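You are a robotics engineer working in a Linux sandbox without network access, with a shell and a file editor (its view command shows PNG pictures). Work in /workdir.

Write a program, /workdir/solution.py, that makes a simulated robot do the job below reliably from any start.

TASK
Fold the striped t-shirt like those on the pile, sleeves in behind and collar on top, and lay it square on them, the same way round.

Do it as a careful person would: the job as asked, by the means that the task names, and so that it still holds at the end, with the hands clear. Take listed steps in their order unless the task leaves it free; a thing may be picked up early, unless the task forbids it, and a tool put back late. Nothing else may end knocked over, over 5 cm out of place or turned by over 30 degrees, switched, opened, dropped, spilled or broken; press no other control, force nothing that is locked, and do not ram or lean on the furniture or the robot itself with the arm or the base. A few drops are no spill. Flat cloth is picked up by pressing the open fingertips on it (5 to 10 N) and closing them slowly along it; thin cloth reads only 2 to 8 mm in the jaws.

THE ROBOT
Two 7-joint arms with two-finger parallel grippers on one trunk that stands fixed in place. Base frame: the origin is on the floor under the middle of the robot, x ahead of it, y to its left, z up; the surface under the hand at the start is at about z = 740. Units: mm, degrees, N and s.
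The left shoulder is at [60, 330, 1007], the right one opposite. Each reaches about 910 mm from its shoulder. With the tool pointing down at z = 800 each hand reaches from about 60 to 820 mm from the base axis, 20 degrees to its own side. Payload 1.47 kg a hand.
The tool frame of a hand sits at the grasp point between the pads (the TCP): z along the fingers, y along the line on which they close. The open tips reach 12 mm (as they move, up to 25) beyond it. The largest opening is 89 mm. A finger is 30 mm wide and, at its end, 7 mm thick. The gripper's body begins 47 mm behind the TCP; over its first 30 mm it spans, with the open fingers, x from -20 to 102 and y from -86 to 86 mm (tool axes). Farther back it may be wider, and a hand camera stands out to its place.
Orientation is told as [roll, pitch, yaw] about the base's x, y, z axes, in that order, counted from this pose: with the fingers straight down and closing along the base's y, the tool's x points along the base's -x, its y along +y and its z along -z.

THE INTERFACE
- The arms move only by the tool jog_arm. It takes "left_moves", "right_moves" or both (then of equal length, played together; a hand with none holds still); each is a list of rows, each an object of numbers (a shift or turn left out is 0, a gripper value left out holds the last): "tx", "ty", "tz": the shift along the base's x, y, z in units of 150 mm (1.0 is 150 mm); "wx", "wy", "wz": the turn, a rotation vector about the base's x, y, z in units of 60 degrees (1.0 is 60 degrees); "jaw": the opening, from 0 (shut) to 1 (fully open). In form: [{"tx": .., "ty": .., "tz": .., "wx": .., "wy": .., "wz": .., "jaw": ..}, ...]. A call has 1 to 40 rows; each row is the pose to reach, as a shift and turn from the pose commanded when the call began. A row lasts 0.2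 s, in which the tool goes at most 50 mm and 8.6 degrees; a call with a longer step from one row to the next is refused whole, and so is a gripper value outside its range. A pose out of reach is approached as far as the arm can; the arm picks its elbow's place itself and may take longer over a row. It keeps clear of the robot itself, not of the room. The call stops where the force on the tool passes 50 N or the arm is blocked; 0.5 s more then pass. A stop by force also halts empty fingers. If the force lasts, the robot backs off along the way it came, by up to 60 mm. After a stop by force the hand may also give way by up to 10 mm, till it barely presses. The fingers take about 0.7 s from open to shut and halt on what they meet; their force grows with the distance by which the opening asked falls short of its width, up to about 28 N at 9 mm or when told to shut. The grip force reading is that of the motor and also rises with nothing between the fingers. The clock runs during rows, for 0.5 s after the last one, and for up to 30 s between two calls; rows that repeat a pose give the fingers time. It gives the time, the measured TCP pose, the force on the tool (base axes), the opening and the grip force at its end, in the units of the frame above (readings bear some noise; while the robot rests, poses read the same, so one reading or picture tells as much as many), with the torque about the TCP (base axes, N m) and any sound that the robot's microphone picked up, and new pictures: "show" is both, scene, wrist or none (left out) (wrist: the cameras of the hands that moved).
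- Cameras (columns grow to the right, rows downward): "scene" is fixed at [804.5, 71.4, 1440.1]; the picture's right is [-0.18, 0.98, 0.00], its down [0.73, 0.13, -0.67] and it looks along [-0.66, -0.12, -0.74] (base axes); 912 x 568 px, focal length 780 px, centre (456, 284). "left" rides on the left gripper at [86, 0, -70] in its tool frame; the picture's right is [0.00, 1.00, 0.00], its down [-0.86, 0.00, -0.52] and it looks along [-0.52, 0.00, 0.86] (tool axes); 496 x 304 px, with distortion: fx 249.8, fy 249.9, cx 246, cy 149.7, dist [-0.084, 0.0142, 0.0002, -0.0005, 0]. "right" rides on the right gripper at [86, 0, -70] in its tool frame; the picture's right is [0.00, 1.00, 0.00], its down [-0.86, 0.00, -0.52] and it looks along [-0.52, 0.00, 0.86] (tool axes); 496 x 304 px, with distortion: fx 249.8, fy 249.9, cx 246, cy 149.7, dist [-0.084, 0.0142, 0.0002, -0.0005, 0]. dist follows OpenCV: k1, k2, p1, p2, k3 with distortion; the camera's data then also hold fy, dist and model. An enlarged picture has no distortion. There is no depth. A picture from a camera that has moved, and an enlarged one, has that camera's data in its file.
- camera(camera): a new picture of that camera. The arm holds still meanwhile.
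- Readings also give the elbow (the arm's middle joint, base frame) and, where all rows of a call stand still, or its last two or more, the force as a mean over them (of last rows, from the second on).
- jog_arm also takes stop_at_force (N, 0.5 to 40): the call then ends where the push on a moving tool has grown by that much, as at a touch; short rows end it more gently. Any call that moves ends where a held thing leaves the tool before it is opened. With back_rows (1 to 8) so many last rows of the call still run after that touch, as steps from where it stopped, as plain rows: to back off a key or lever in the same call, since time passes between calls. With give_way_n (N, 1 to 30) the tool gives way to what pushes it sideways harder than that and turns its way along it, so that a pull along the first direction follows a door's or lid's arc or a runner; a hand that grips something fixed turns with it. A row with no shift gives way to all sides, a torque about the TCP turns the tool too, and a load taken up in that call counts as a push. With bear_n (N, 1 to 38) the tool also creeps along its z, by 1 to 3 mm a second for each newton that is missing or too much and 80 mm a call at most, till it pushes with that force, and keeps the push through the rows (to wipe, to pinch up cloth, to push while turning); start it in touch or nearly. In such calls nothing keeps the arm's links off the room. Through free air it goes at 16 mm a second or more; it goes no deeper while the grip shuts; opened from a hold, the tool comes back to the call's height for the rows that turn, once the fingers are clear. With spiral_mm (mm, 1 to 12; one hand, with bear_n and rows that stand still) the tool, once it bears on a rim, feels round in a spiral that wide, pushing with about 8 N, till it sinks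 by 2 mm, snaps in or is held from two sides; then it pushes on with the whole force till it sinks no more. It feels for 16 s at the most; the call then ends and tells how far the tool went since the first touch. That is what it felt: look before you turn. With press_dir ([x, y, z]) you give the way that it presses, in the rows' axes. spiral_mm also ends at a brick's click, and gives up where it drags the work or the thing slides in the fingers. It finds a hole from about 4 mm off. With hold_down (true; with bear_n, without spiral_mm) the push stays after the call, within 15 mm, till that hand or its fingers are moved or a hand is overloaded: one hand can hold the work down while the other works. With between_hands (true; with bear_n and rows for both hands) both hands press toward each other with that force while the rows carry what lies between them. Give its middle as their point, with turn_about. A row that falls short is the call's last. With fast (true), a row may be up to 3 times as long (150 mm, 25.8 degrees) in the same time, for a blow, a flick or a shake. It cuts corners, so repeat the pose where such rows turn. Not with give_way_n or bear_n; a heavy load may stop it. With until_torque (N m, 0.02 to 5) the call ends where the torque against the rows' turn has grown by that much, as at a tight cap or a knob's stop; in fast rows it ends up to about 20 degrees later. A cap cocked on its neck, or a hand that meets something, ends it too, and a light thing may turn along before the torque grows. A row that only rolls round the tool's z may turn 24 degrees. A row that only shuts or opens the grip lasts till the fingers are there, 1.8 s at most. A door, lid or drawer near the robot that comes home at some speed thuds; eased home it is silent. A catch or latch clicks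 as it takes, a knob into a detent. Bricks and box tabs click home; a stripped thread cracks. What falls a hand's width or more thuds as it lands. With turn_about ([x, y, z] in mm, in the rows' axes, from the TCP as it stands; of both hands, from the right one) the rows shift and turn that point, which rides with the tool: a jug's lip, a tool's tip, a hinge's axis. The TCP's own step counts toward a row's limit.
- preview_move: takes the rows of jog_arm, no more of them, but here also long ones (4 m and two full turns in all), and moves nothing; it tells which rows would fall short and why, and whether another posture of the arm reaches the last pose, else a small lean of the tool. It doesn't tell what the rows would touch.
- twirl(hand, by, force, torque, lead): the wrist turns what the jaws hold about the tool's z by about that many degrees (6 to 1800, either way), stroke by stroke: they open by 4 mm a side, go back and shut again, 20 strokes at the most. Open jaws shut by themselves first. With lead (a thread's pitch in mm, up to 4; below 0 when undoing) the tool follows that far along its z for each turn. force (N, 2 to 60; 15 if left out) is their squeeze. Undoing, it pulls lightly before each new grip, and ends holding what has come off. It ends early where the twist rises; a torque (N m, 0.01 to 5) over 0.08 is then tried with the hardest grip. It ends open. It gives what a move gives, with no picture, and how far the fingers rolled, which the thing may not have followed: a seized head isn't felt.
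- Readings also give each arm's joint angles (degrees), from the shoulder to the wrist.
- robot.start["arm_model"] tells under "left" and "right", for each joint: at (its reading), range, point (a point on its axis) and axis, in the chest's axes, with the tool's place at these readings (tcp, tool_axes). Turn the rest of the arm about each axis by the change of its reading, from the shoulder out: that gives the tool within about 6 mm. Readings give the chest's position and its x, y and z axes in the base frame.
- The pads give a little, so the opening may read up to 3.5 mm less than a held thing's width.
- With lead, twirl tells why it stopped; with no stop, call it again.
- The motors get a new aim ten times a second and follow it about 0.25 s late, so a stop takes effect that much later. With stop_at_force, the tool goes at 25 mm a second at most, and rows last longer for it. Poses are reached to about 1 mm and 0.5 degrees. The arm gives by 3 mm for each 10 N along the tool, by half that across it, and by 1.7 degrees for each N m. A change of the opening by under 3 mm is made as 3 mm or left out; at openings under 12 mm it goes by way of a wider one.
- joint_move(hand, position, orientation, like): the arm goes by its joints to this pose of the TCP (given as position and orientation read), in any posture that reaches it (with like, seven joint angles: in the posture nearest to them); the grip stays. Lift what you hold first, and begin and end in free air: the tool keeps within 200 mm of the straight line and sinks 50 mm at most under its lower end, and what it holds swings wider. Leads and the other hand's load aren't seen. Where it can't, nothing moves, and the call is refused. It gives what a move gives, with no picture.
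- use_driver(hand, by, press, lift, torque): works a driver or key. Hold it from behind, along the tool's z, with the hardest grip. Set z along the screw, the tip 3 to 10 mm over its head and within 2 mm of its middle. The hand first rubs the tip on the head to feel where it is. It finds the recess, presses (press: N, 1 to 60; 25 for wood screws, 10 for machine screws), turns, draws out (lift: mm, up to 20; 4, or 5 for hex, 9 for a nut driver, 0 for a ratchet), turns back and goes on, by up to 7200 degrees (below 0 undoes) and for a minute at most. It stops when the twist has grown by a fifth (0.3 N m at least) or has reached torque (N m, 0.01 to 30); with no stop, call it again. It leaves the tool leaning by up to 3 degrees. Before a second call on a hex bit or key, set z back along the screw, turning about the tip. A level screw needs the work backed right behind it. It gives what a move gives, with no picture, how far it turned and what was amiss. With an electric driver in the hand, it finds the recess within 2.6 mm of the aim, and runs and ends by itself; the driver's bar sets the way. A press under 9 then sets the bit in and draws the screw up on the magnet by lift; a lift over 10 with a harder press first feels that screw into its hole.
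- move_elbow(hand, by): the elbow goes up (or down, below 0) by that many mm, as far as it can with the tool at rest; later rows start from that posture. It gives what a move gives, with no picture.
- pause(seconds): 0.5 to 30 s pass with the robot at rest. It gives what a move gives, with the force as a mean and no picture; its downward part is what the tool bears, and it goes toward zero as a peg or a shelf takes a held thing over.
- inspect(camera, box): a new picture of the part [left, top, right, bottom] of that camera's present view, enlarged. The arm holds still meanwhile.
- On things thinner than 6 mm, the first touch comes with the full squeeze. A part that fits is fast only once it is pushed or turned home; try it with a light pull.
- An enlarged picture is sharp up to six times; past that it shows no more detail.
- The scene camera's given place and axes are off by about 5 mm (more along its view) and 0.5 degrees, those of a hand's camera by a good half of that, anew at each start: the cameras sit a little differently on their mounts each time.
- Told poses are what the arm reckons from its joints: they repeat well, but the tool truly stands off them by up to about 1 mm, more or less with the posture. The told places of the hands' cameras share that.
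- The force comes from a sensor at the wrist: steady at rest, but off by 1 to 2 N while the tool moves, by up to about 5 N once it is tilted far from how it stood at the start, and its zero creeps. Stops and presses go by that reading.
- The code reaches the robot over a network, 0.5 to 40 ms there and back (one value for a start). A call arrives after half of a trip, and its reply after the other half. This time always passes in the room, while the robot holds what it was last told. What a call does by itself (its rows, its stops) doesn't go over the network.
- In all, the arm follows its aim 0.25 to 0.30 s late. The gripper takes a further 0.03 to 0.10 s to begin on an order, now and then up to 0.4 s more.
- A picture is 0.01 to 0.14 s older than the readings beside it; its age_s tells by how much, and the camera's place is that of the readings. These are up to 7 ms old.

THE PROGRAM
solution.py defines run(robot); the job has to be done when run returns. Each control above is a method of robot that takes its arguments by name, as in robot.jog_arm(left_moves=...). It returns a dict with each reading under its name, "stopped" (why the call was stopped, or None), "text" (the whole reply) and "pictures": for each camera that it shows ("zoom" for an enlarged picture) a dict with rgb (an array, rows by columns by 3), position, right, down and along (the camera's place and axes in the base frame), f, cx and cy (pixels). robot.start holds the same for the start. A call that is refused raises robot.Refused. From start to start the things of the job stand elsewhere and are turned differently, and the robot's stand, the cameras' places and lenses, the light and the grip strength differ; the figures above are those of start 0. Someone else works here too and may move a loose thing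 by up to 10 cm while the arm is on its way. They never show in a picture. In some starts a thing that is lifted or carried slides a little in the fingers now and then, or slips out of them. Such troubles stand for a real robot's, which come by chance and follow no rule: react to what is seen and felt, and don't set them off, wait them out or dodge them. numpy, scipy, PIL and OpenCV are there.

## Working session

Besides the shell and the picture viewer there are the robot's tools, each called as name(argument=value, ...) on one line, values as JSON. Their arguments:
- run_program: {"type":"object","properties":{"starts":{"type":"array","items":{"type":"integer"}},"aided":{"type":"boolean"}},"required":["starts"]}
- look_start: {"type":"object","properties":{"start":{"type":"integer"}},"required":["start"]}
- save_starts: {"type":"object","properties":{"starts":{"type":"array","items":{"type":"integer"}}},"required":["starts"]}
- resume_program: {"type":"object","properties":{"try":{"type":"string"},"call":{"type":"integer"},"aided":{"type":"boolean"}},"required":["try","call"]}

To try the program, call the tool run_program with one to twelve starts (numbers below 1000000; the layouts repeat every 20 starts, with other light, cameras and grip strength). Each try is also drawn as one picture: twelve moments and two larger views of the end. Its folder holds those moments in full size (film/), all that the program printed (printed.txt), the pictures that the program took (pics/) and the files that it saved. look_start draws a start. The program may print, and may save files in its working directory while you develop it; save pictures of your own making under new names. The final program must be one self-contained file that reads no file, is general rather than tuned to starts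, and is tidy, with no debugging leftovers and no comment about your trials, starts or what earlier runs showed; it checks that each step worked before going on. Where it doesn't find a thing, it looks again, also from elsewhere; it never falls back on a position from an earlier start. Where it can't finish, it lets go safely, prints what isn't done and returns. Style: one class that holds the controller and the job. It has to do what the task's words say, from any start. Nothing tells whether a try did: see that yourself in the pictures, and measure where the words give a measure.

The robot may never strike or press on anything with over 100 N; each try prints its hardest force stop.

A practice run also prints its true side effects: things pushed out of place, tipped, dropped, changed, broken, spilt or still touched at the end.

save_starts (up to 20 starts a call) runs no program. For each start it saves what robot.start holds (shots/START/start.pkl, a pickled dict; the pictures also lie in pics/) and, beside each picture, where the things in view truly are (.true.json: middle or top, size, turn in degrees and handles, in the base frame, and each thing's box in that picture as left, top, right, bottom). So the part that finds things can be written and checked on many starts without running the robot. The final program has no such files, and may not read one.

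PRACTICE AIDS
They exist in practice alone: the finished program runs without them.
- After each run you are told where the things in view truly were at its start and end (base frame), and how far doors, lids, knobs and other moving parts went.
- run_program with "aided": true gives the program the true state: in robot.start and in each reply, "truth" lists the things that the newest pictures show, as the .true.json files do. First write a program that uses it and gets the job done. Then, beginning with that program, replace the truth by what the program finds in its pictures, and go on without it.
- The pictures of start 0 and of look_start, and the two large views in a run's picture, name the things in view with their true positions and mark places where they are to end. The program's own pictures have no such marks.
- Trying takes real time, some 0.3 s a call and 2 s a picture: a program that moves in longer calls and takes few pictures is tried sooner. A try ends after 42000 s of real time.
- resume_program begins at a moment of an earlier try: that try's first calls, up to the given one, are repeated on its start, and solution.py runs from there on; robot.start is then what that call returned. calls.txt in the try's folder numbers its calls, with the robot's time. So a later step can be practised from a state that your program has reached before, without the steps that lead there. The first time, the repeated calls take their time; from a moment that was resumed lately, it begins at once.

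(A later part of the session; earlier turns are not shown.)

View /workdir/dev/view.png

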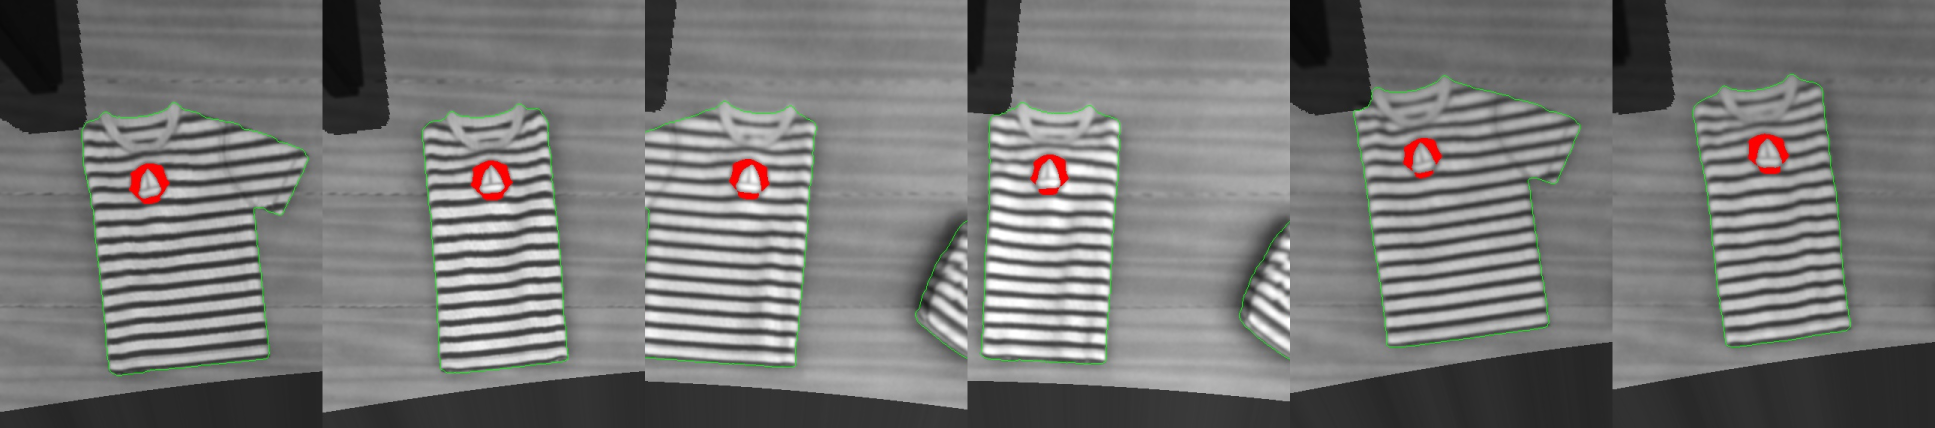

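View /workdir/runs/016_start100/film.png

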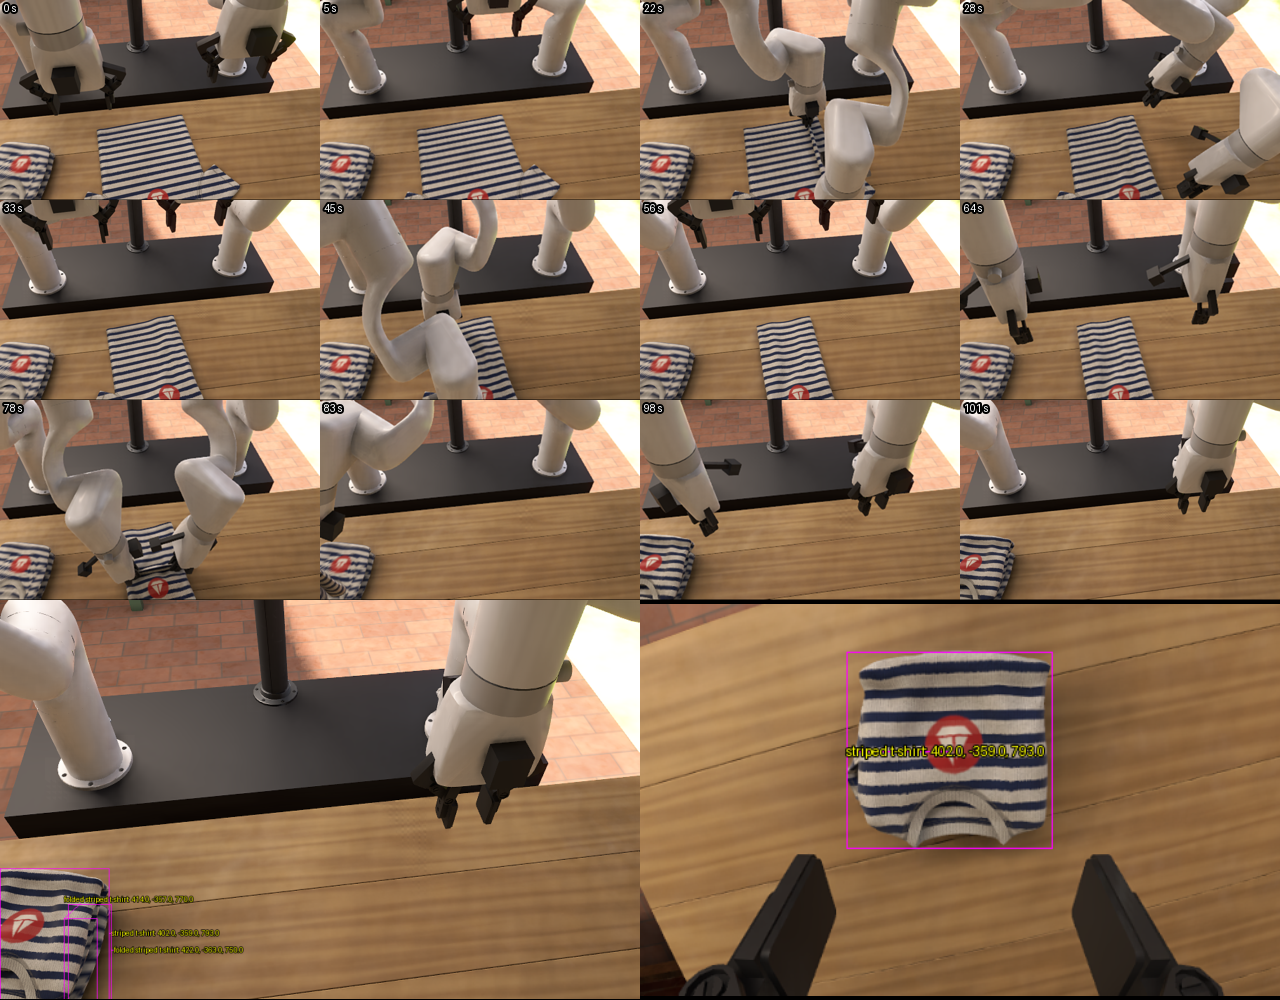

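```bash
cd /workdir; ls; ls dev; ls runs | tail -20; wc -l dev/main.py; cat dev/mkd.sh; cat dev/dbg.py
```

```text
__pycache__
dev
pics
runs
shots
solution.py
start0
dbg.py
e1.py
e10.py
e11.py
e2.py
e3.py
e4.py
e5.py
e6.py
e7.py
e8.py
e9.py
edges.py
ends.py
k2.py
k3.py
k4.py
k5.py
k6.py
kin.py
lay.py
lib.py
m0.png
m1.png
m2.png
m3.png
main.py
mk.sh
mkd.sh
mont.py
rect.py
stop1.py
v
view.png
vis.py
014_start104
014_start105
014_start106
014_start107
014_start108
014_start109
014_start110
014_start111
015_start101
015_start108
015_start114
015_start116
016_start100
016_start101
016_start103
016_start108
016_start110
016_start114
016_start116
016_start119
479 dev/main.py
#!/bin/bash
cd /workdir/dev; cat main.py dbg.py $1 > ../solution.py; python3 -m py_compile ../solution.py


import time, pickle, builtins
_log=open('log.txt','w')
def P(*a,**k): builtins.print(*a,file=_log,flush=True)
class Dbg(ShirtFolder):
    t0=time.time(); nv=0
    def note(self,*what):
        f=lambda w: {k:(np.round(np.float64(v),1).tolist() if not isinstance(v,Record) else f(vars(v))) for k,v in w.items()} if isinstance(w,dict) else (np.round(w,1).tolist() if isinstance(w,np.ndarray) else w)
        P('>>',*map(f,what),flush=True)
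    def move(self,*ways,**kw):
        import sys
        ok=super().move(*ways,**kw); l=self.reply; fr=sys._getframe(1)
        if fr.f_code.co_name=='travel': fr=sys._getframe(2)
        note=[x for x in l['text'].split('\n') if not x.startswith(('t:','left_','right_','chest','left joints','right joints','pictures'))]
        P('%s:%d t=%.1f real=%.0f %s'%(fr.f_code.co_name,fr.f_lineno,l['t'],time.time()-self.t0,'' if ok else 'FAIL'),' | '.join('%s g%.1f F%.0f'%(np.round(l[h+'_position']).astype(int).tolist(),l[h+'_finger_gap'],np.linalg.norm(l[h+'_wrist_force'])) for h in HANDS),*note,flush=True)
        if not ok: P('    joints',l['left_joint angles'],l['right_joint angles'])
        return ok
    def view(self,hand,height):
        v=super().view(hand,height); self.nv+=1
        im=cv2.cvtColor(np.clip(np.exp(v.light)*1.2,0,255).astype('u1'),cv2.COLOR_GRAY2BGR); im[~v.seen]//=3; im[v.logo]=(0,0,255)
        cv2.drawContours(im,cv2.findContours(v.cloth.astype('u1'),cv2.RETR_LIST,cv2.CHAIN_APPROX_NONE)[0],-1,(0,255,0),1)
        cv2.imwrite('map%02d_%s.jpg'%(self.nv,hand),im[::-1,::-1]); return v
    def truth(self):
        r=self.robot.camera(camera='scene')
        for t in r.get('truth',[]):
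            if t['name']=='striped t-shirt': P('   TRUE',t['centre'],t['own_corners'],'neck',t['neck'],'top',t['top_z'],t['lies_open'])
    def look_at_shirt(self,hem):
        s=super().look_at_shirt(hem); self.truth(); self.note('frames',*[vars(self.own_frame(g)) for g in s],[round(float(g.hidden),2) for g in s]); return s
def run(robot):
    Dbg(robot).run()
```

```bash
cd /workdir; cat dev/main.py
```

```text
"""Fold the striped t-shirt like those on the pile and lay it on them.

The shirt lies face up. Both hands pinch a fold line and lift it till the cloth
beyond it hangs, then lay the line down again so that this cloth goes under. The
two sides are folded that way on the table. The last fold, across the middle, is
carried hanging and laid straight on the pile.

Places on a garment are (u, v, z): u from the hem toward the collar, v to the
left of that and z above the table. Units are mm, degrees and N.
"""
from types import SimpleNamespace as Record

import cv2
import numpy as np
from scipy import ndimage
from scipy.spatial.transform import Rotation

HANDS = ('left', 'right')
SIDE = {'left': 1, 'right': -1}
TABLE = 740.0
SHOULDER = np.array([60.0, 330.0, 1007.0])
OPEN = 89.0
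FINGERTIP = 25.0                        # shut tips beyond the TCP
CAMERA = np.array([-86.0, 0.0, 95.0])   # from the tips of an upright hand
LEAN = {'left': 20, 'right': 15}        # apart, when side by side on the strip
RIDGE = 17.0                            # cloth that a pinch draws in from each side
MAP_X, MAP_Y = np.meshgrid(np.arange(120.0, 900.0), np.arange(-700.0, 560.0), indexing='ij')


class ShirtFolder:
    def __init__(self, robot):
        self.robot = robot
        self.reply = robot.start
        self.gap = {h: robot.start[h + '_finger_gap'] for h in HANDS}
        self.crosswise = False
        self.pile = None
        self.flat = None

    # ---- Geometry

    @staticmethod
    def turn(axis, degrees):
        return Rotation.from_euler(axis, degrees, degrees=True)

    def place(self, frame, u, v, z=0.0):
        """The base point at (u, v, z) of a garment's frame."""
        return np.array([*frame.origin, TABLE]) + self.turn('z', frame.angle).apply([u, v, z])

    @staticmethod
    def local(frame, points):
        """The u and v of base points in a garment's frame."""
        c, s = np.cos(np.radians(frame.angle)), np.sin(np.radians(frame.angle))
        offset = np.asarray(points)[..., :2] - frame.origin
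        return offset @ [c, s], offset @ [-s, c]

    def shifted(self, frame, u, v, angle=0.0):
        return Record(origin=self.place(frame, u, v)[:2], angle=frame.angle + angle)

    @staticmethod
    def in_reach(hand, tip, rotation):
        """Whether the arm is neither stretched out nor folded shut at this pose."""
        up = rotation.apply([0, 0, 1.0])
        wrist = tip + (247 + FINGERTIP) * up - SHOULDER * [1, SIDE[hand], 1]
        along = wrist @ up
        across = np.linalg.norm(wrist - along * up)
        return np.hypot(along, across - 76) < 641 and np.linalg.norm(wrist) > 222

    def tilted(self, tips, rotation, wanted, least, most):
        """Poses at these tips, each with the tilt nearest to the wanted one that is in reach."""
        tilts = sorted(range(least, most + 1), key=lambda t: abs(t - wanted))
        return {h: (tip, rotation(h, next((t for t in tilts if self.in_reach(h, tip, rotation(h, t))), wanted)))
                for h, tip in tips.items()}

    # ---- Motion

    def pose(self, hand):
        """Where the shut fingertips are, and the hand's rotation."""
        rotation = self.turn('xyz', self.reply[hand + '_orientation'])
        return self.reply[hand + '_position'] - rotation.apply([0, 0, FINGERTIP]), rotation

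    def holds(self, hand):
        return self.gap[hand] == 0 and self.reply[hand + '_finger_gap'] > 1.5

    def rows(self, ways, step):
        """Cut waypoints into rows of (tip, rotation, gap) for each hand that moves."""
        hands = [h for h in HANDS if any(h in way for way in ways)] or HANDS
        now = {h: (*self.pose(h), self.gap[h]) for h in hands}
        rows = []
        for way in ways:
            goal = {h: (*way.get(h, now[h][:2]), way.get('gap', now[h][2])) for h in hands}
            shift = {h: goal[h][0] - now[h][0] for h in hands}
            spin = {h: (goal[h][1] * now[h][1].inv()).as_rotvec() for h in hands}
            count = int(np.ceil(max(way.get('rows', 1),
                                    *(np.linalg.norm(shift[h]) / way.get('step', step) for h in hands),
                                    *(np.degrees(np.linalg.norm(spin[h])) / 8 for h in hands))))
            for part in np.arange(1, count + 1) / count:
                rows.append({h: (now[h][0] + part * shift[h], Rotation.from_rotvec(part * spin[h]) * now[h][1],
                                 None if goal[h][2] == now[h][2] else now[h][2] + part * (goal[h][2] - now[h][2]))
                             for h in hands})
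            now = goal
        return rows

    def move(self, *ways, step=44, **options):
        """Go through waypoints: {hand: (tip, rotation), 'gap': .., 'step': .., 'rows': ..}.

        Returns whether the hands got there without a stop.
        """
        rows = self.rows(ways, step)
        for first in range(0, len(rows), 40):
            batch, moves = rows[first:first + 40], {}
            for hand in batch[0]:
                # A hand that presses is commanded a little deeper than it stands.
                push = self.reply[hand + '_wrist_force'][2]
                start = np.array(self.reply[hand + '_position']) - [0, 0, 0.4 * push if push > 2.5 else 0]
                undo = self.pose(hand)[1].inv()
                moves[hand + '_moves'] = []
                for tip, rotation, gap in (row[hand] for row in batch):
                    shift = (tip + rotation.apply([0, 0, FINGERTIP]) - start) / 150
                    spin = np.degrees((rotation * undo).as_rotvec()) / 60
                    row = dict(zip(('tx', 'ty', 'tz', 'wx', 'wy', 'wz'), map(float, (*shift, *spin))))
                    if gap is not None:
                        row['jaw'] = float(np.clip(gap / OPEN, 0, 1))
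                        self.gap[hand] = gap
                    moves[hand + '_moves'].append(row)
            self.reply = self.robot.jog_arm(**moves, **options)
            if self.reply['stopped']:
                return False
            for hand, (tip, rotation, _) in batch[-1].items():
                at, stands = self.pose(hand)
                if np.linalg.norm(at - tip) > 12 or (stands * rotation.inv()).magnitude() > 0.1:
                    return False
        return True

    def travel(self, *ways):
        if not (self.move(*ways) or self.move(ways[-1])):
            raise RuntimeError('the hands could not get where they were needed')

    def rise(self, height):
        """Take both hands straight up to at least this height."""
        poses = {h: self.pose(h) for h in HANDS}
        self.move({h: (np.r_[tip[:2], max(tip[2], TABLE + height)], rotation) for h, (tip, rotation) in poses.items()})

    def set_crosswise(self, crosswise):
        """Turn both hands a quarter to the left, or back; the right wrist has to go the long way."""
        if crosswise != self.crosswise:
            parts = (0, 1 / 3, 2 / 3, 1)[::1 if crosswise else -1]
            self.travel(*({h: (np.array([430, SIDE[h] * 180, TABLE + 220]), self.turn('z', part * whole))
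                           for h, whole in zip(HANDS, (90, -270))} for part in parts))
            self.crosswise = crosswise

    def pinch(self, poses, gap):
        """Press the open tips on the cloth and close them along it."""
        def at(height, **more):
            return {**{h: (tip + [0, 0, height], rotation) for h, (tip, rotation) in poses.items()}, **more}

        self.travel(at(10, step=25))
        closing = [at(2 + 0.15 * (i % 2 == 0), gap=g) for i, g in enumerate(g for g in (40, 30, 22, 14, 0) if g < gap)]
        self.move(at(2, rows=2), at(2, rows=2), *closing, at(2), bear_n=7, press_dir=[0, 0, -1])
        return all(map(self.holds, poses))

    def let_go(self):
        self.move({'gap': 40, 'rows': 3})
        self.rise(130)

    # ---- Vision

    @staticmethod
    def project(picture, points):
        """The pixels at which a picture shows base points."""
        offset = points - picture['position']
        depth = np.maximum(offset @ picture['along'], 1e-3)
        x, y = offset @ picture['right'] / depth, offset @ picture['down'] / depth
        x, y = np.clip(x, -1.5, 1.5), np.clip(y, -1.5, 1.5)
        k1, k2, p1, p2, k3 = picture.get('dist', np.zeros(5))
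        r = x * x + y * y
        gain = 1 + r * (k1 + r * (k2 + r * k3))
        x, y = x * gain + 2 * p1 * x * y + p2 * (r + 2 * x * x), y * gain + p1 * (r + 2 * y * y) + 2 * p2 * x * y
        return np.stack([picture['cx'] + picture['f'] * x,
                         picture['cy'] + picture.get('fy', picture['f']) * y], -1).astype(np.float32)

    @staticmethod
    def grown(mask, radius):
        """A mask grown by so many pixels, or shrunk for a radius below zero."""
        disk = cv2.getStructuringElement(cv2.MORPH_ELLIPSE, (2 * abs(radius) + 1,) * 2)
        return (cv2.dilate if radius > 0 else cv2.erode)(mask.astype(np.uint8), disk) > 0

    def clear_of_fingers(self, hand, picture):
        tip, rotation = self.pose(hand)
        half = self.reply[hand + '_finger_gap'] / 2
        end = 12 if half > 35 else 0
        hidden = np.zeros(picture['rgb'].shape[:2], np.uint8)
        for side in (-1, 1):
            corners = [[x, side * (half + out), z] for x in (-18, 18)
                       for out, z in ((-2, end - 2), (10, end - 2), (-2, 55), (28, 55))]
            pixels = self.project(picture, tip + rotation.apply(corners))
            cv2.fillConvexPoly(hidden, cv2.convexHull(pixels.astype(np.int32)), 1)
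        return ~self.grown(hidden, 6)

    def view(self, hand, height):
        """A hand's picture as a map from above, 1 mm a pixel, of what lies at this height."""
        picture = self.robot.camera(camera=hand)['pictures'][hand]
        pixels = self.project(picture, np.stack([MAP_X, MAP_Y, np.full_like(MAP_X, TABLE + height)], -1))
        rgb = cv2.remap(picture['rgb'], pixels, None, cv2.INTER_LINEAR, borderMode=cv2.BORDER_REPLICATE)
        rgb = cv2.GaussianBlur(rgb.astype(np.float32) + 6, (0, 0), 1)
        seen = cv2.remap(self.clear_of_fingers(hand, picture).astype(np.uint8), pixels, None, cv2.INTER_NEAREST) > 0
        warmth, redness = np.log(rgb[..., 0] / rgb[..., 2]), np.log(rgb[..., 0] / rgb[..., 1])
        light = np.log(rgb.mean(2))
        detail = light - cv2.GaussianBlur(light, (0, 0), 9)
        wood = seen & (cv2.GaussianBlur(abs(detail), (0, 0), 9) < 0.06)
        if not wood.any():
            raise RuntimeError('the table is not in view')
        # The colours count against those of the table, which carry the same cast.
        warmth, redness, level = (a - np.median(a[wood]) for a in (warmth, redness, light))
        cool = seen & (warmth < -0.27)
        navy = cool & (detail < -0.12)
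        cloth = cool & self.grown(cool & (level > -0.3), 12) & self.grown(navy, 40)
        logo = seen & (redness > 0.35) & (level > -0.8)
        cloth = ndimage.binary_fill_holes(self.grown(self.grown(cloth | logo & self.grown(cloth, 25), 2), -2))
        return Record(eye=picture['position'], height=height, seen=seen, light=light, navy=navy, logo=logo,
                      cloth=self.grown(self.grown(cloth, -3), 3))

    def garments(self, view):
        """The striped things in a view, each with a frame at its middle and square to its stripes."""
        labels, count = ndimage.label(view.cloth)
        along_x, along_y = np.gradient(cv2.GaussianBlur(view.light, (0, 0), 1.5))
        found = []
        for label in range(1, count + 1):
            mask = labels == label
            if mask.sum() < 12000 or not 0.1 < view.navy[mask].mean() < 0.6:
                continue
            stripes = self.grown(mask, -8) & ~self.grown(view.logo, 6)
            angle = np.degrees(np.angle(((along_x + 1j * along_y)[stripes] ** 2).sum())) / 2
            points = np.c_[MAP_X[mask], MAP_Y[mask]]
            red = points[view.logo[mask]]
            edge = self.grown(mask, 3) & ~mask
            found.append(Record(origin=points.mean(0), angle=angle, points=points, mask=mask, view=view,
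                                logo=red.mean(0) if len(red) > 400 else None, hidden=1 - view.seen[edge].mean()))
        return found

    @staticmethod
    def extent(stations, along, across):
        """The least and the greatest value across, at each station along."""
        slices = [across[abs(along - station) <= 3] for station in stations]
        return np.array([(s.min(), s.max()) if len(s) else (0, 0) for s in slices]).T

    def measure(self, garment, first, last):
        """A frame at the near edge, midway between the sides as they run over this part of the length."""
        frame = garment
        for _ in range(2):
            u, v = self.local(frame, garment.points)
            stations = u.min() + np.ptp(u) * np.linspace(first, last, 15)
            right, left = self.extent(stations, u, v)
            slope, offset = np.polyfit(stations, (right + left) / 2, 1)
            frame = self.shifted(frame, 0, offset, np.degrees(np.arctan(slope)))
        u, v = self.local(frame, garment.points)
        width = np.median(left - right)
        near = np.median(self.extent(np.linspace(-0.3, 0.3, 9) * width, v, u)[0])
        return Record(**vars(self.shifted(frame, near, 0)), width=width, length=u.max() - near, span=np.ptp(v))

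    @staticmethod
    def mean(records):
        return Record(**{key: np.mean([getattr(r, key) for r in records], 0) for key in vars(records[0])})

    def eyes_at(self, point, angle, pitch=0):
        """The pose that puts a hand's camera at a point."""
        rotation = self.turn('z', angle) * self.turn('y', pitch)
        return point - rotation.apply(CAMERA), rotation

    def search(self):
        """Sweep the table with both cameras for the open shirt and the pile."""
        self.rise(200)
        shirt = pile = None
        for x, y in ((235, -135), (330, -135), (235, 40), (330, -280), (150, -135)):
            self.move({**{h: self.eyes_at(np.array([x, y + SIDE[h] * 195, TABLE + 430]), 0) for h in HANDS}, 'gap': OPEN})
            sightings = [g for h in HANDS for g in self.garments(self.view(h, 15)) if g.logo is not None]
            for garment in sorted(sightings, key=lambda g: -g.hidden):
                if len(garment.points) > 60000:
                    shirt = garment
                elif garment.hidden < 0.1 and len(garment.points) < 45000:
                    pile = garment
            if shirt and pile:
                return shirt, pile
        raise RuntimeError('the %s was not found' % ('pile' if shirt else 'open shirt'))

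    def look_down_on(self, guess, height):
        """The folded garment near a guess of its middle, as the right hand sees it from straight above."""
        for lift in (300, 380, 440):
            self.move({'right': self.eyes_at(self.place(guess, -15, 0, height + lift), guess.angle, 20), 'gap': OPEN})
            near = [g for g in self.garments(self.view('right', height))
                    if np.linalg.norm(g.origin - guess.origin) < 160 and len(g.points) < 55000]
            if near:
                guess = min(near, key=lambda g: np.linalg.norm(g.origin - guess.origin))
                if guess.hidden < 0.02 and np.linalg.norm(guess.origin - guess.view.eye[:2]) < 60:
                    return guess
        raise RuntimeError('the pile could not be seen from above')

    def measure_pile(self, sighting):
        """Size and frame of the top shirt, and its height from where two sight lines to its logo meet."""
        height = 30
        top = self.look_down_on(sighting, height)
        if top.logo is not None:
            lines = [np.r_[g.logo, TABLE + g.view.height] - g.view.eye for g in (sighting, top)]
            if np.linalg.norm(np.cross(*(line / np.linalg.norm(line) for line in lines))) > 0.25:
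                far = np.linalg.lstsq(np.c_[lines[0], -lines[1]], top.view.eye - sighting.view.eye, rcond=None)[0]
                height = np.clip((top.view.eye + far[1] * lines[1])[2] - TABLE, 15, 120) - 8
                top = self.look_down_on(top, height)
        pile = self.measure(top, 0.2, 0.75)
        pile.height, pile.top = height + 13, top
        pile.middle = self.shifted(pile, pile.length / 2, 0)
        return pile

    def look_at_shirt(self, hem):
        """The shirt on the table, as each hand sees it from above its hem."""
        self.set_crosswise(False)
        for back, height in ((20, 460), (50, 500), (-10, 500)):
            self.move({**{h: self.eyes_at(self.place(hem, -back, SIDE[h] * 115, height), hem.angle) for h in HANDS},
                       'gap': OPEN})
            middle, sightings = self.place(hem, 175, 0)[:2], []
            for hand in HANDS:
                large = [g for g in self.garments(self.view(hand, 5)) if len(g.points) > 36000
                         and np.linalg.norm(g.origin - self.pile.middle.origin) > 100]
                sightings += sorted(large, key=lambda g: np.linalg.norm(g.origin - middle))[:1]
            clear = [g for g in sightings if g.hidden < 0.2 and g.logo is not None]
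            if len(clear) == 2:
                return clear
            if sightings:
                hem = self.shifted(sightings[0], -175, 0)
        if clear:
            return clear
        raise RuntimeError('the shirt could not be seen lying face up')

    def own_frame(self, garment):
        """The frame at the hem, on the line that runs through the logo square to the stripes."""
        frame = Record(origin=garment.logo, angle=garment.angle)
        u, v = self.local(frame, garment.points)
        return self.shifted(frame, np.median(self.extent(np.linspace(-45, 45, 9), v, u)[0]), 0)

    def side_edge(self, sightings, side):
        """How far a side's edge lies from the middle line, from the hem to the shoulder."""
        stations = np.linspace(0.04, 0.86, 20) * self.flat.length
        edges = [self.extent(stations, *self.local(self.own_frame(g), g.points))[(side + 1) // 2] for g in sightings]
        return side * np.mean(edges, 0)

    def unmoved(self, sightings):
        """Whether the hands, close above the shirt, see it where it was last seen from higher up."""
        inside = self.grown(np.logical_and.reduce([g.mask for g in sightings]), -10)
        outside = ~self.grown(np.logical_or.reduce([g.view.cloth | ~g.view.seen for g in sightings]), 10)
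        wrong = 0
        for hand in HANDS:
            view = self.view(hand, 6)
            tip = self.pose(hand)[0]
            close = self.grown(view.seen, -8) & (np.hypot(MAP_X - tip[0], MAP_Y - tip[1]) < 170)
            wrong += (close & np.where(view.cloth, outside, inside)).sum()
        self.note('unmoved', wrong)
        return wrong < 2500

    # ---- The job

    def note(self, *what):
        pass

    def is_folded(self, sightings, side):
        edge = self.side_edge(sightings, side)
        self.note('edge', side, edge.round())
        return abs(edge - self.pile.width / 2).max() < 22

    def fold_side(self, sightings, side):
        """Fold one side, with its sleeve, in behind."""
        frame = self.mean([self.own_frame(g) for g in sightings])
        half = self.pile.width / 2 + 1
        hands = HANDS[::side]
        grips = {hands[0]: (self.flat.length - 57, half), hands[1]: (22, half - 3)}

        def rotation(_, tilt):
            return self.turn('z', frame.angle) * self.turn('x', -side * tilt)

        def way(inward, z, tilt, **more):
            tips = {h: self.place(frame, u, side * (v - inward), z) for h, (u, v) in grips.items()}
            return {**self.tilted(tips, rotation, tilt, -10, 45), **more}

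        poses = way(0, 0, 0)
        self.travel(*({**{h: (tip + [0, 0, z], r) for h, (tip, r) in poses.items()}, 'gap': 40} for z in (170, 50)))
        if not self.unmoved(sightings):
            return self.rise(170)
        if not self.pinch(poses, 40):
            return self.let_go()
        # The hanging sleeve has to pass over the other one, which lies bare meanwhile.
        top = self.flat.span / 2 - half - RIDGE + 24
        path = [way(3, 15, 0), way(29, 60, 0), way(62, top - 30, 0), way(85, top, 0), way(120, top + 2, 10, step=20),
                way(103, top - 27, 15, step=20), way(15, 34, 33, step=20), way(-12, 13, 33, step=20)]
        if not self.move(*path, step=25):
            self.move(*path[-2:])
        self.move(way(-12, 16, 33, gap=18), way(-14, 16, 33), way(-42, 25, 33), way(-62, 80, 33), step=20)
        self.rise(170)

    def crosswise_way(self, frame, u, z, tilt, **more):
        """Both hands side by side on a line across a garment, tilted toward its collar."""
        def rotation(hand, tilt):
            return (self.turn('z', frame.angle) * self.turn('y', -tilt)
                    * self.turn('x', -SIDE[hand] * LEAN[hand]) * self.turn('z', 90))

        tips = {h: self.place(frame, u, SIDE[h] * max(self.pile.width / 2 - 26, 53), z) for h in HANDS}
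        poses = self.tilted(tips, rotation, tilt, -15, 62)
        for shared in sorted(range(-15, 63), key=lambda t: abs(t - tilt)):
            if all(self.in_reach(h, tips[h], rotation(h, shared)) for h in HANDS):
                poses = {h: (tips[h], rotation(h, shared)) for h in HANDS}
                break
        return {**poses, **more}

    def fold_onto_pile(self, sightings):
        """Lift the strip by its middle and lay it on the pile, hem under and collar on top."""
        strip = self.mean([self.measure(g, 0.06, 0.85) for g in sightings])
        self.note('strip', vars(strip))
        middle = 0.485 * strip.length
        self.set_crosswise(True)
        self.travel(self.crosswise_way(strip, middle, 190, 0, gap=50), self.crosswise_way(strip, middle, 65, 0))
        if not self.unmoved(sightings):
            self.rise(170)
            return False
        if not self.pinch(self.crosswise_way(strip, middle, 8, 0), 50):
            self.let_go()
            return False
        hang = middle - 20
        pile, top = self.pile, self.pile.height
        end = 25

        def way(u, z, tilt, **more):
            return self.crosswise_way(pile, end + u, top + z, tilt, **more)

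        carried = self.move(self.crosswise_way(strip, middle, 25, 0), self.crosswise_way(strip, middle + 6, 100, 0),
                            self.crosswise_way(strip, middle + 12, top + hang + 30, 10), step=30)
        carried = carried and self.move(way(hang - 5, hang + 30, 20), step=35)
        if not (carried and all(map(self.holds, HANDS))):
            raise RuntimeError('the shirt was not carried to the pile')
        self.move(way(hang - 8, hang, 20), way(hang - 38, hang - 16, 18), way(0.44 * hang, 0.63 * hang, 15),
                  way(20, 48, 10), way(0, 26, 8), step=22)
        self.move(way(-2, 28, 8, gap=36), way(-8, 32, 8), way(-18, 72, 6), way(10, 150, 0), step=20)
        return True

    def check_pile(self):
        """Compare the shirt on the pile with the one that was on top before."""
        self.set_crosswise(False)
        top = self.look_down_on(self.pile.middle, self.pile.height + 18)
        laid = self.measure(top, 0.15, 0.75)
        u, v = self.local(self.pile, top.points)
        edges = np.array([u.min(), u.max() - self.pile.length, v.min() + self.pile.span / 2, v.max() - self.pile.span / 2])
        self.note('laid', vars(laid), edges.round(), top.logo is not None and np.round(self.local(laid, top.logo)))
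        if top.logo is None or abs(edges).max() > 25:
            raise RuntimeError('the shirt does not lie square on the pile')

    def job(self):
        shirt, pile = self.search()
        self.pile = self.measure_pile(pile)
        self.note('pile', {k: v for k, v in vars(self.pile).items() if k != 'top'})
        sightings = self.look_at_shirt(self.own_frame(shirt))
        self.flat = self.mean([self.measure(g, 0.05, 0.5) for g in sightings])
        self.flat.span = 2 * np.mean([abs(self.local(self.own_frame(g), g.points)[1]).max() for g in sightings])
        self.note('flat', vars(self.flat))
        # A fold draws the shirt toward its side, so far to the left the right side comes first.
        order = (-1, 1) if shirt.origin[1] > 100 else (1, -1)
        for _ in range(7):
            unfolded = [side for side in order if not self.is_folded(sightings, side)]
            if unfolded:
                self.fold_side(sightings, unfolded[0])
            elif self.fold_onto_pile(sightings):
                return self.check_pile()
            sightings = self.look_at_shirt(self.own_frame(sightings[0]))
        raise RuntimeError('the shirt could not be folded')

    def run(self):
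        try:
            self.job()
        except (RuntimeError, self.robot.Refused) as error:
            print('Not done:', error)
            self.let_go()


def run(robot):
    ShirtFolder(robot).run()
```

```bash
cd /workdir/dev; cat kin.py; echo ------; cat k6.py; echo ------; cat lay.py; echo -----; cat ends.py; echo ----; cat edges.py; cat stop1.py
```

```text
import pickle,numpy as np
from scipy.spatial.transform import Rotation as Rot
from scipy.optimize import least_squares
M=pickle.load(open('/workdir/shots/0/start.pkl','rb'))['arm_model']
R0=np.diag([-1.,1.,-1.])
def ori(yaw=0,pitch=0,roll=0): return Rot.from_euler('xyz',[roll,pitch,yaw],degrees=True)
def fk(h,q):
    m=M[h]; R=np.eye(3); t=np.zeros(3); pts=[]
    for i in range(7):
        p=np.array(m['point'][i]); pts.append(R@p+t+[0,0,1007])
        Ri=Rot.from_rotvec(np.radians(q[i]-m['at'][i])*np.array(m['axis'][i])).as_matrix()
        t=t+R@(p-Ri@p); R=R@Ri
    return R@m['tcp']+t+[0,0,1007],R@np.array(m['tool_axes']).T,pts
def ik(h,p,rot,q0,j3=0):
    Rt=rot.as_matrix()@R0
    def f(q):
        P,R,_=fk(h,q); return np.r_[P-p,200*Rot.from_matrix(R@Rt.T).as_rotvec(),.02*(q[2]-j3)]
    r=least_squares(f,q0); return r.x,np.linalg.norm(r.fun[:6])
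if __name__=='__main__':
    print(fk('left',[-122.6, 24.8, 138.8, 139.7, -18.4, 60.6, 125.2])[:2],fk('right',[-21.1, 1.2, 52.8, 120.7, -1.3, 58.5, 115.2])[0])
    np.set_printoptions(precision=0,suppress=True)
    for x,y,z,t in [(440,56,765,0),(600,56,940,10),(600,56,940,30),(420,56,780,0),(420,56,780,15),(420,56,780,30),(350,56,780,30),(480,56,780,30)]:
        for j3 in (-30,0,30):
            q,e=ik('left',np.array([x,y,z]),ori(0,-t)*ori(0,0,-5)*ori(-90),[35,20,0,130,0,50,130],j3); print(x,y,z,t,q,round(e,1),fk('left',q)[2][3])
------
import sys,glob,re; sys.path.insert(0,'/workdir/dev')
from kin import *
np.set_printoptions(precision=0,suppress=True,linewidth=220)
def seg(a,b,c,d):
    t=np.linspace(0,1,30)[:,None]; return np.linalg.norm((a+t*(b-a))[:,None]-(c+t*(d-c))[None],axis=-1).min()
def links(h,q):
    p,R,pts=fk(h,q); z=R[:,2]
    return dict(up=(pts[1],pts[3]),fore=(pts[3],pts[4]),wr=(pts[4],p-247*z),hand=(p-247*z,p-60*z),cam=(p-200*z+40*R[:,0],p-70*z+86*R[:,0]))
def swivel(h,q):
    p,R,pts=fk(h,q); n=pts[4]-pts[1]; n/=np.linalg.norm(n); e=pts[3]-pts[1]; e-=n*(e@n); up=np.array([0,0,1.])-n*n[2]; up/=np.linalg.norm(up); out=np.cross(up,n)*(1 if h=='left' else -1)
    return np.degrees(np.arctan2(e@out,e@up))
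if __name__=='__main__':
  for f in sorted(glob.glob('/workdir/runs/%s_*/log.txt'%sys.argv[1])):
    L=open(f).read().split('\n')
    for i,l in enumerate(L):
        if l.startswith('    joints'):
            ql,qr=[eval(x) for x in re.findall(r'\[.*?\]',l)]
            A,B=links('left',ql),links('right',qr)
            d=sorted((round(seg(*A[a],*B[b])),a,b) for a in A for b in B)[:2]
            print(f[-11:-8],L[i-1][:14],re.findall(r'\(row.*?: (.*?);',L[i-1]),d,'elb',A['up'][1],B['up'][1],'sw %.0f %.0f'%(swivel('left',ql),swivel('right',qr)))
------
import json,numpy as np
def layout(i):
    th={}
    for c in ['scene','left','right']:
        for t in json.load(open(f'/workdir/shots/{i}/pics/000_{c}.true.json'))['things']:
            th[(t['name'],t['centre'][2])]=t
    s=[t for t in th.values() if t['name']=='striped t-shirt'][0]
    c=np.array(s['own_corners']); hem=(c[0]+c[1])/2; d=np.array(s['neck'])-hem
    p=th[('folded striped t-shirt',770.)]
    return (hem[0],hem[1],np.degrees(np.arctan2(d[1],d[0]))),(p['centre'][0],p['centre'][1],p['yaw']+90)
def frame(x,y,deg):
    a=np.radians(deg); U=np.array([np.cos(a),np.sin(a),0]); V=np.array([-np.sin(a),np.cos(a),0]); O=np.array([x,y,740.])
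    return (lambda u,v,z=0: O+u*U+v*V+[0,0,z]),deg
-----
import sys,glob,re; sys.path.insert(0,'/workdir/dev')
from rect import *; from lay import *
ims=[]
for d in sorted(glob.glob('/workdir/runs/%s_*'%sys.argv[1])):
    n=int(d.split('start')[1]); x,y,b=layout(n%20)[1]; G,_=frame(x,y,b)
    f=sorted(glob.glob(d+'/pics/*_right.png'))[-1]; c=load(f); s=1.6
    U,V=np.meshgrid(np.arange(130,-130,-1/s),np.arange(130,-130,-1/s),indexing='ij')
    P=G(0,0,60)+U[...,None]*(G(1,0)-G(0,0))+V[...,None]*(G(0,1)-G(0,0))
    u,v=project(c,P); im=cv2.remap(np.ascontiguousarray(c['rgb'][:,:,::-1]),np.nan_to_num(u,nan=-9).astype('f4'),np.nan_to_num(v,nan=-9).astype('f4'),cv2.INTER_CUBIC)
    cv2.rectangle(im,(int((130-81.5)*s),int((130-89)*s)),(int((130+81.5)*s),int((130+89)*s)),(255,0,255),1)
    cv2.putText(im,str(n),(4,18),0,.6,(0,255,255),2); ims.append(im)
while len(ims)%4: ims.append(np.zeros_like(ims[0]))
cv2.imwrite('/workdir/dev/view.png',np.vstack([np.hstack(ims[i:i+4]) for i in range(0,len(ims),4)]))
----
import sys,glob,re,numpy as np
for f in sorted(glob.glob('/workdir/runs/%s_*/log.txt'%sys.argv[1])):
    L=open(f).read().split('\n'); out=[]
    for l in L:
        if l.startswith('>> edge'):
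            s=l.split()[2]; e=np.array(eval(l[l.index('['):])).astype(int)
            if e.max()<170: out.append('%s%s'%('L' if s=='1' else 'R',e[[0,6,12,16,19]].tolist()))
        if l.startswith('>> strip'): d=eval(l[9:]); out.append('w%.0f/%.0f'%(d['width'],d['span']))
        if l.startswith('>> pile'): out.append('pile%.0f'%eval(l[8:])['width'])
        if l.startswith('>> laid'): d=eval(l[8:l.index('}')+1]); out.append('laid w%.0f/%.0f l%.0f %s'%(d['width'],d['span'],d['length'],l[l.index('}')+2:]))
    print(f.split('start')[1].split('/')[0],' '.join(out).replace(', ',','))
def _p(self,poses,gap): self.note('pinch',{h:p[0] for h,p in poses.items()}); raise RuntimeError('dry')
Dbg.pinch=_p
```

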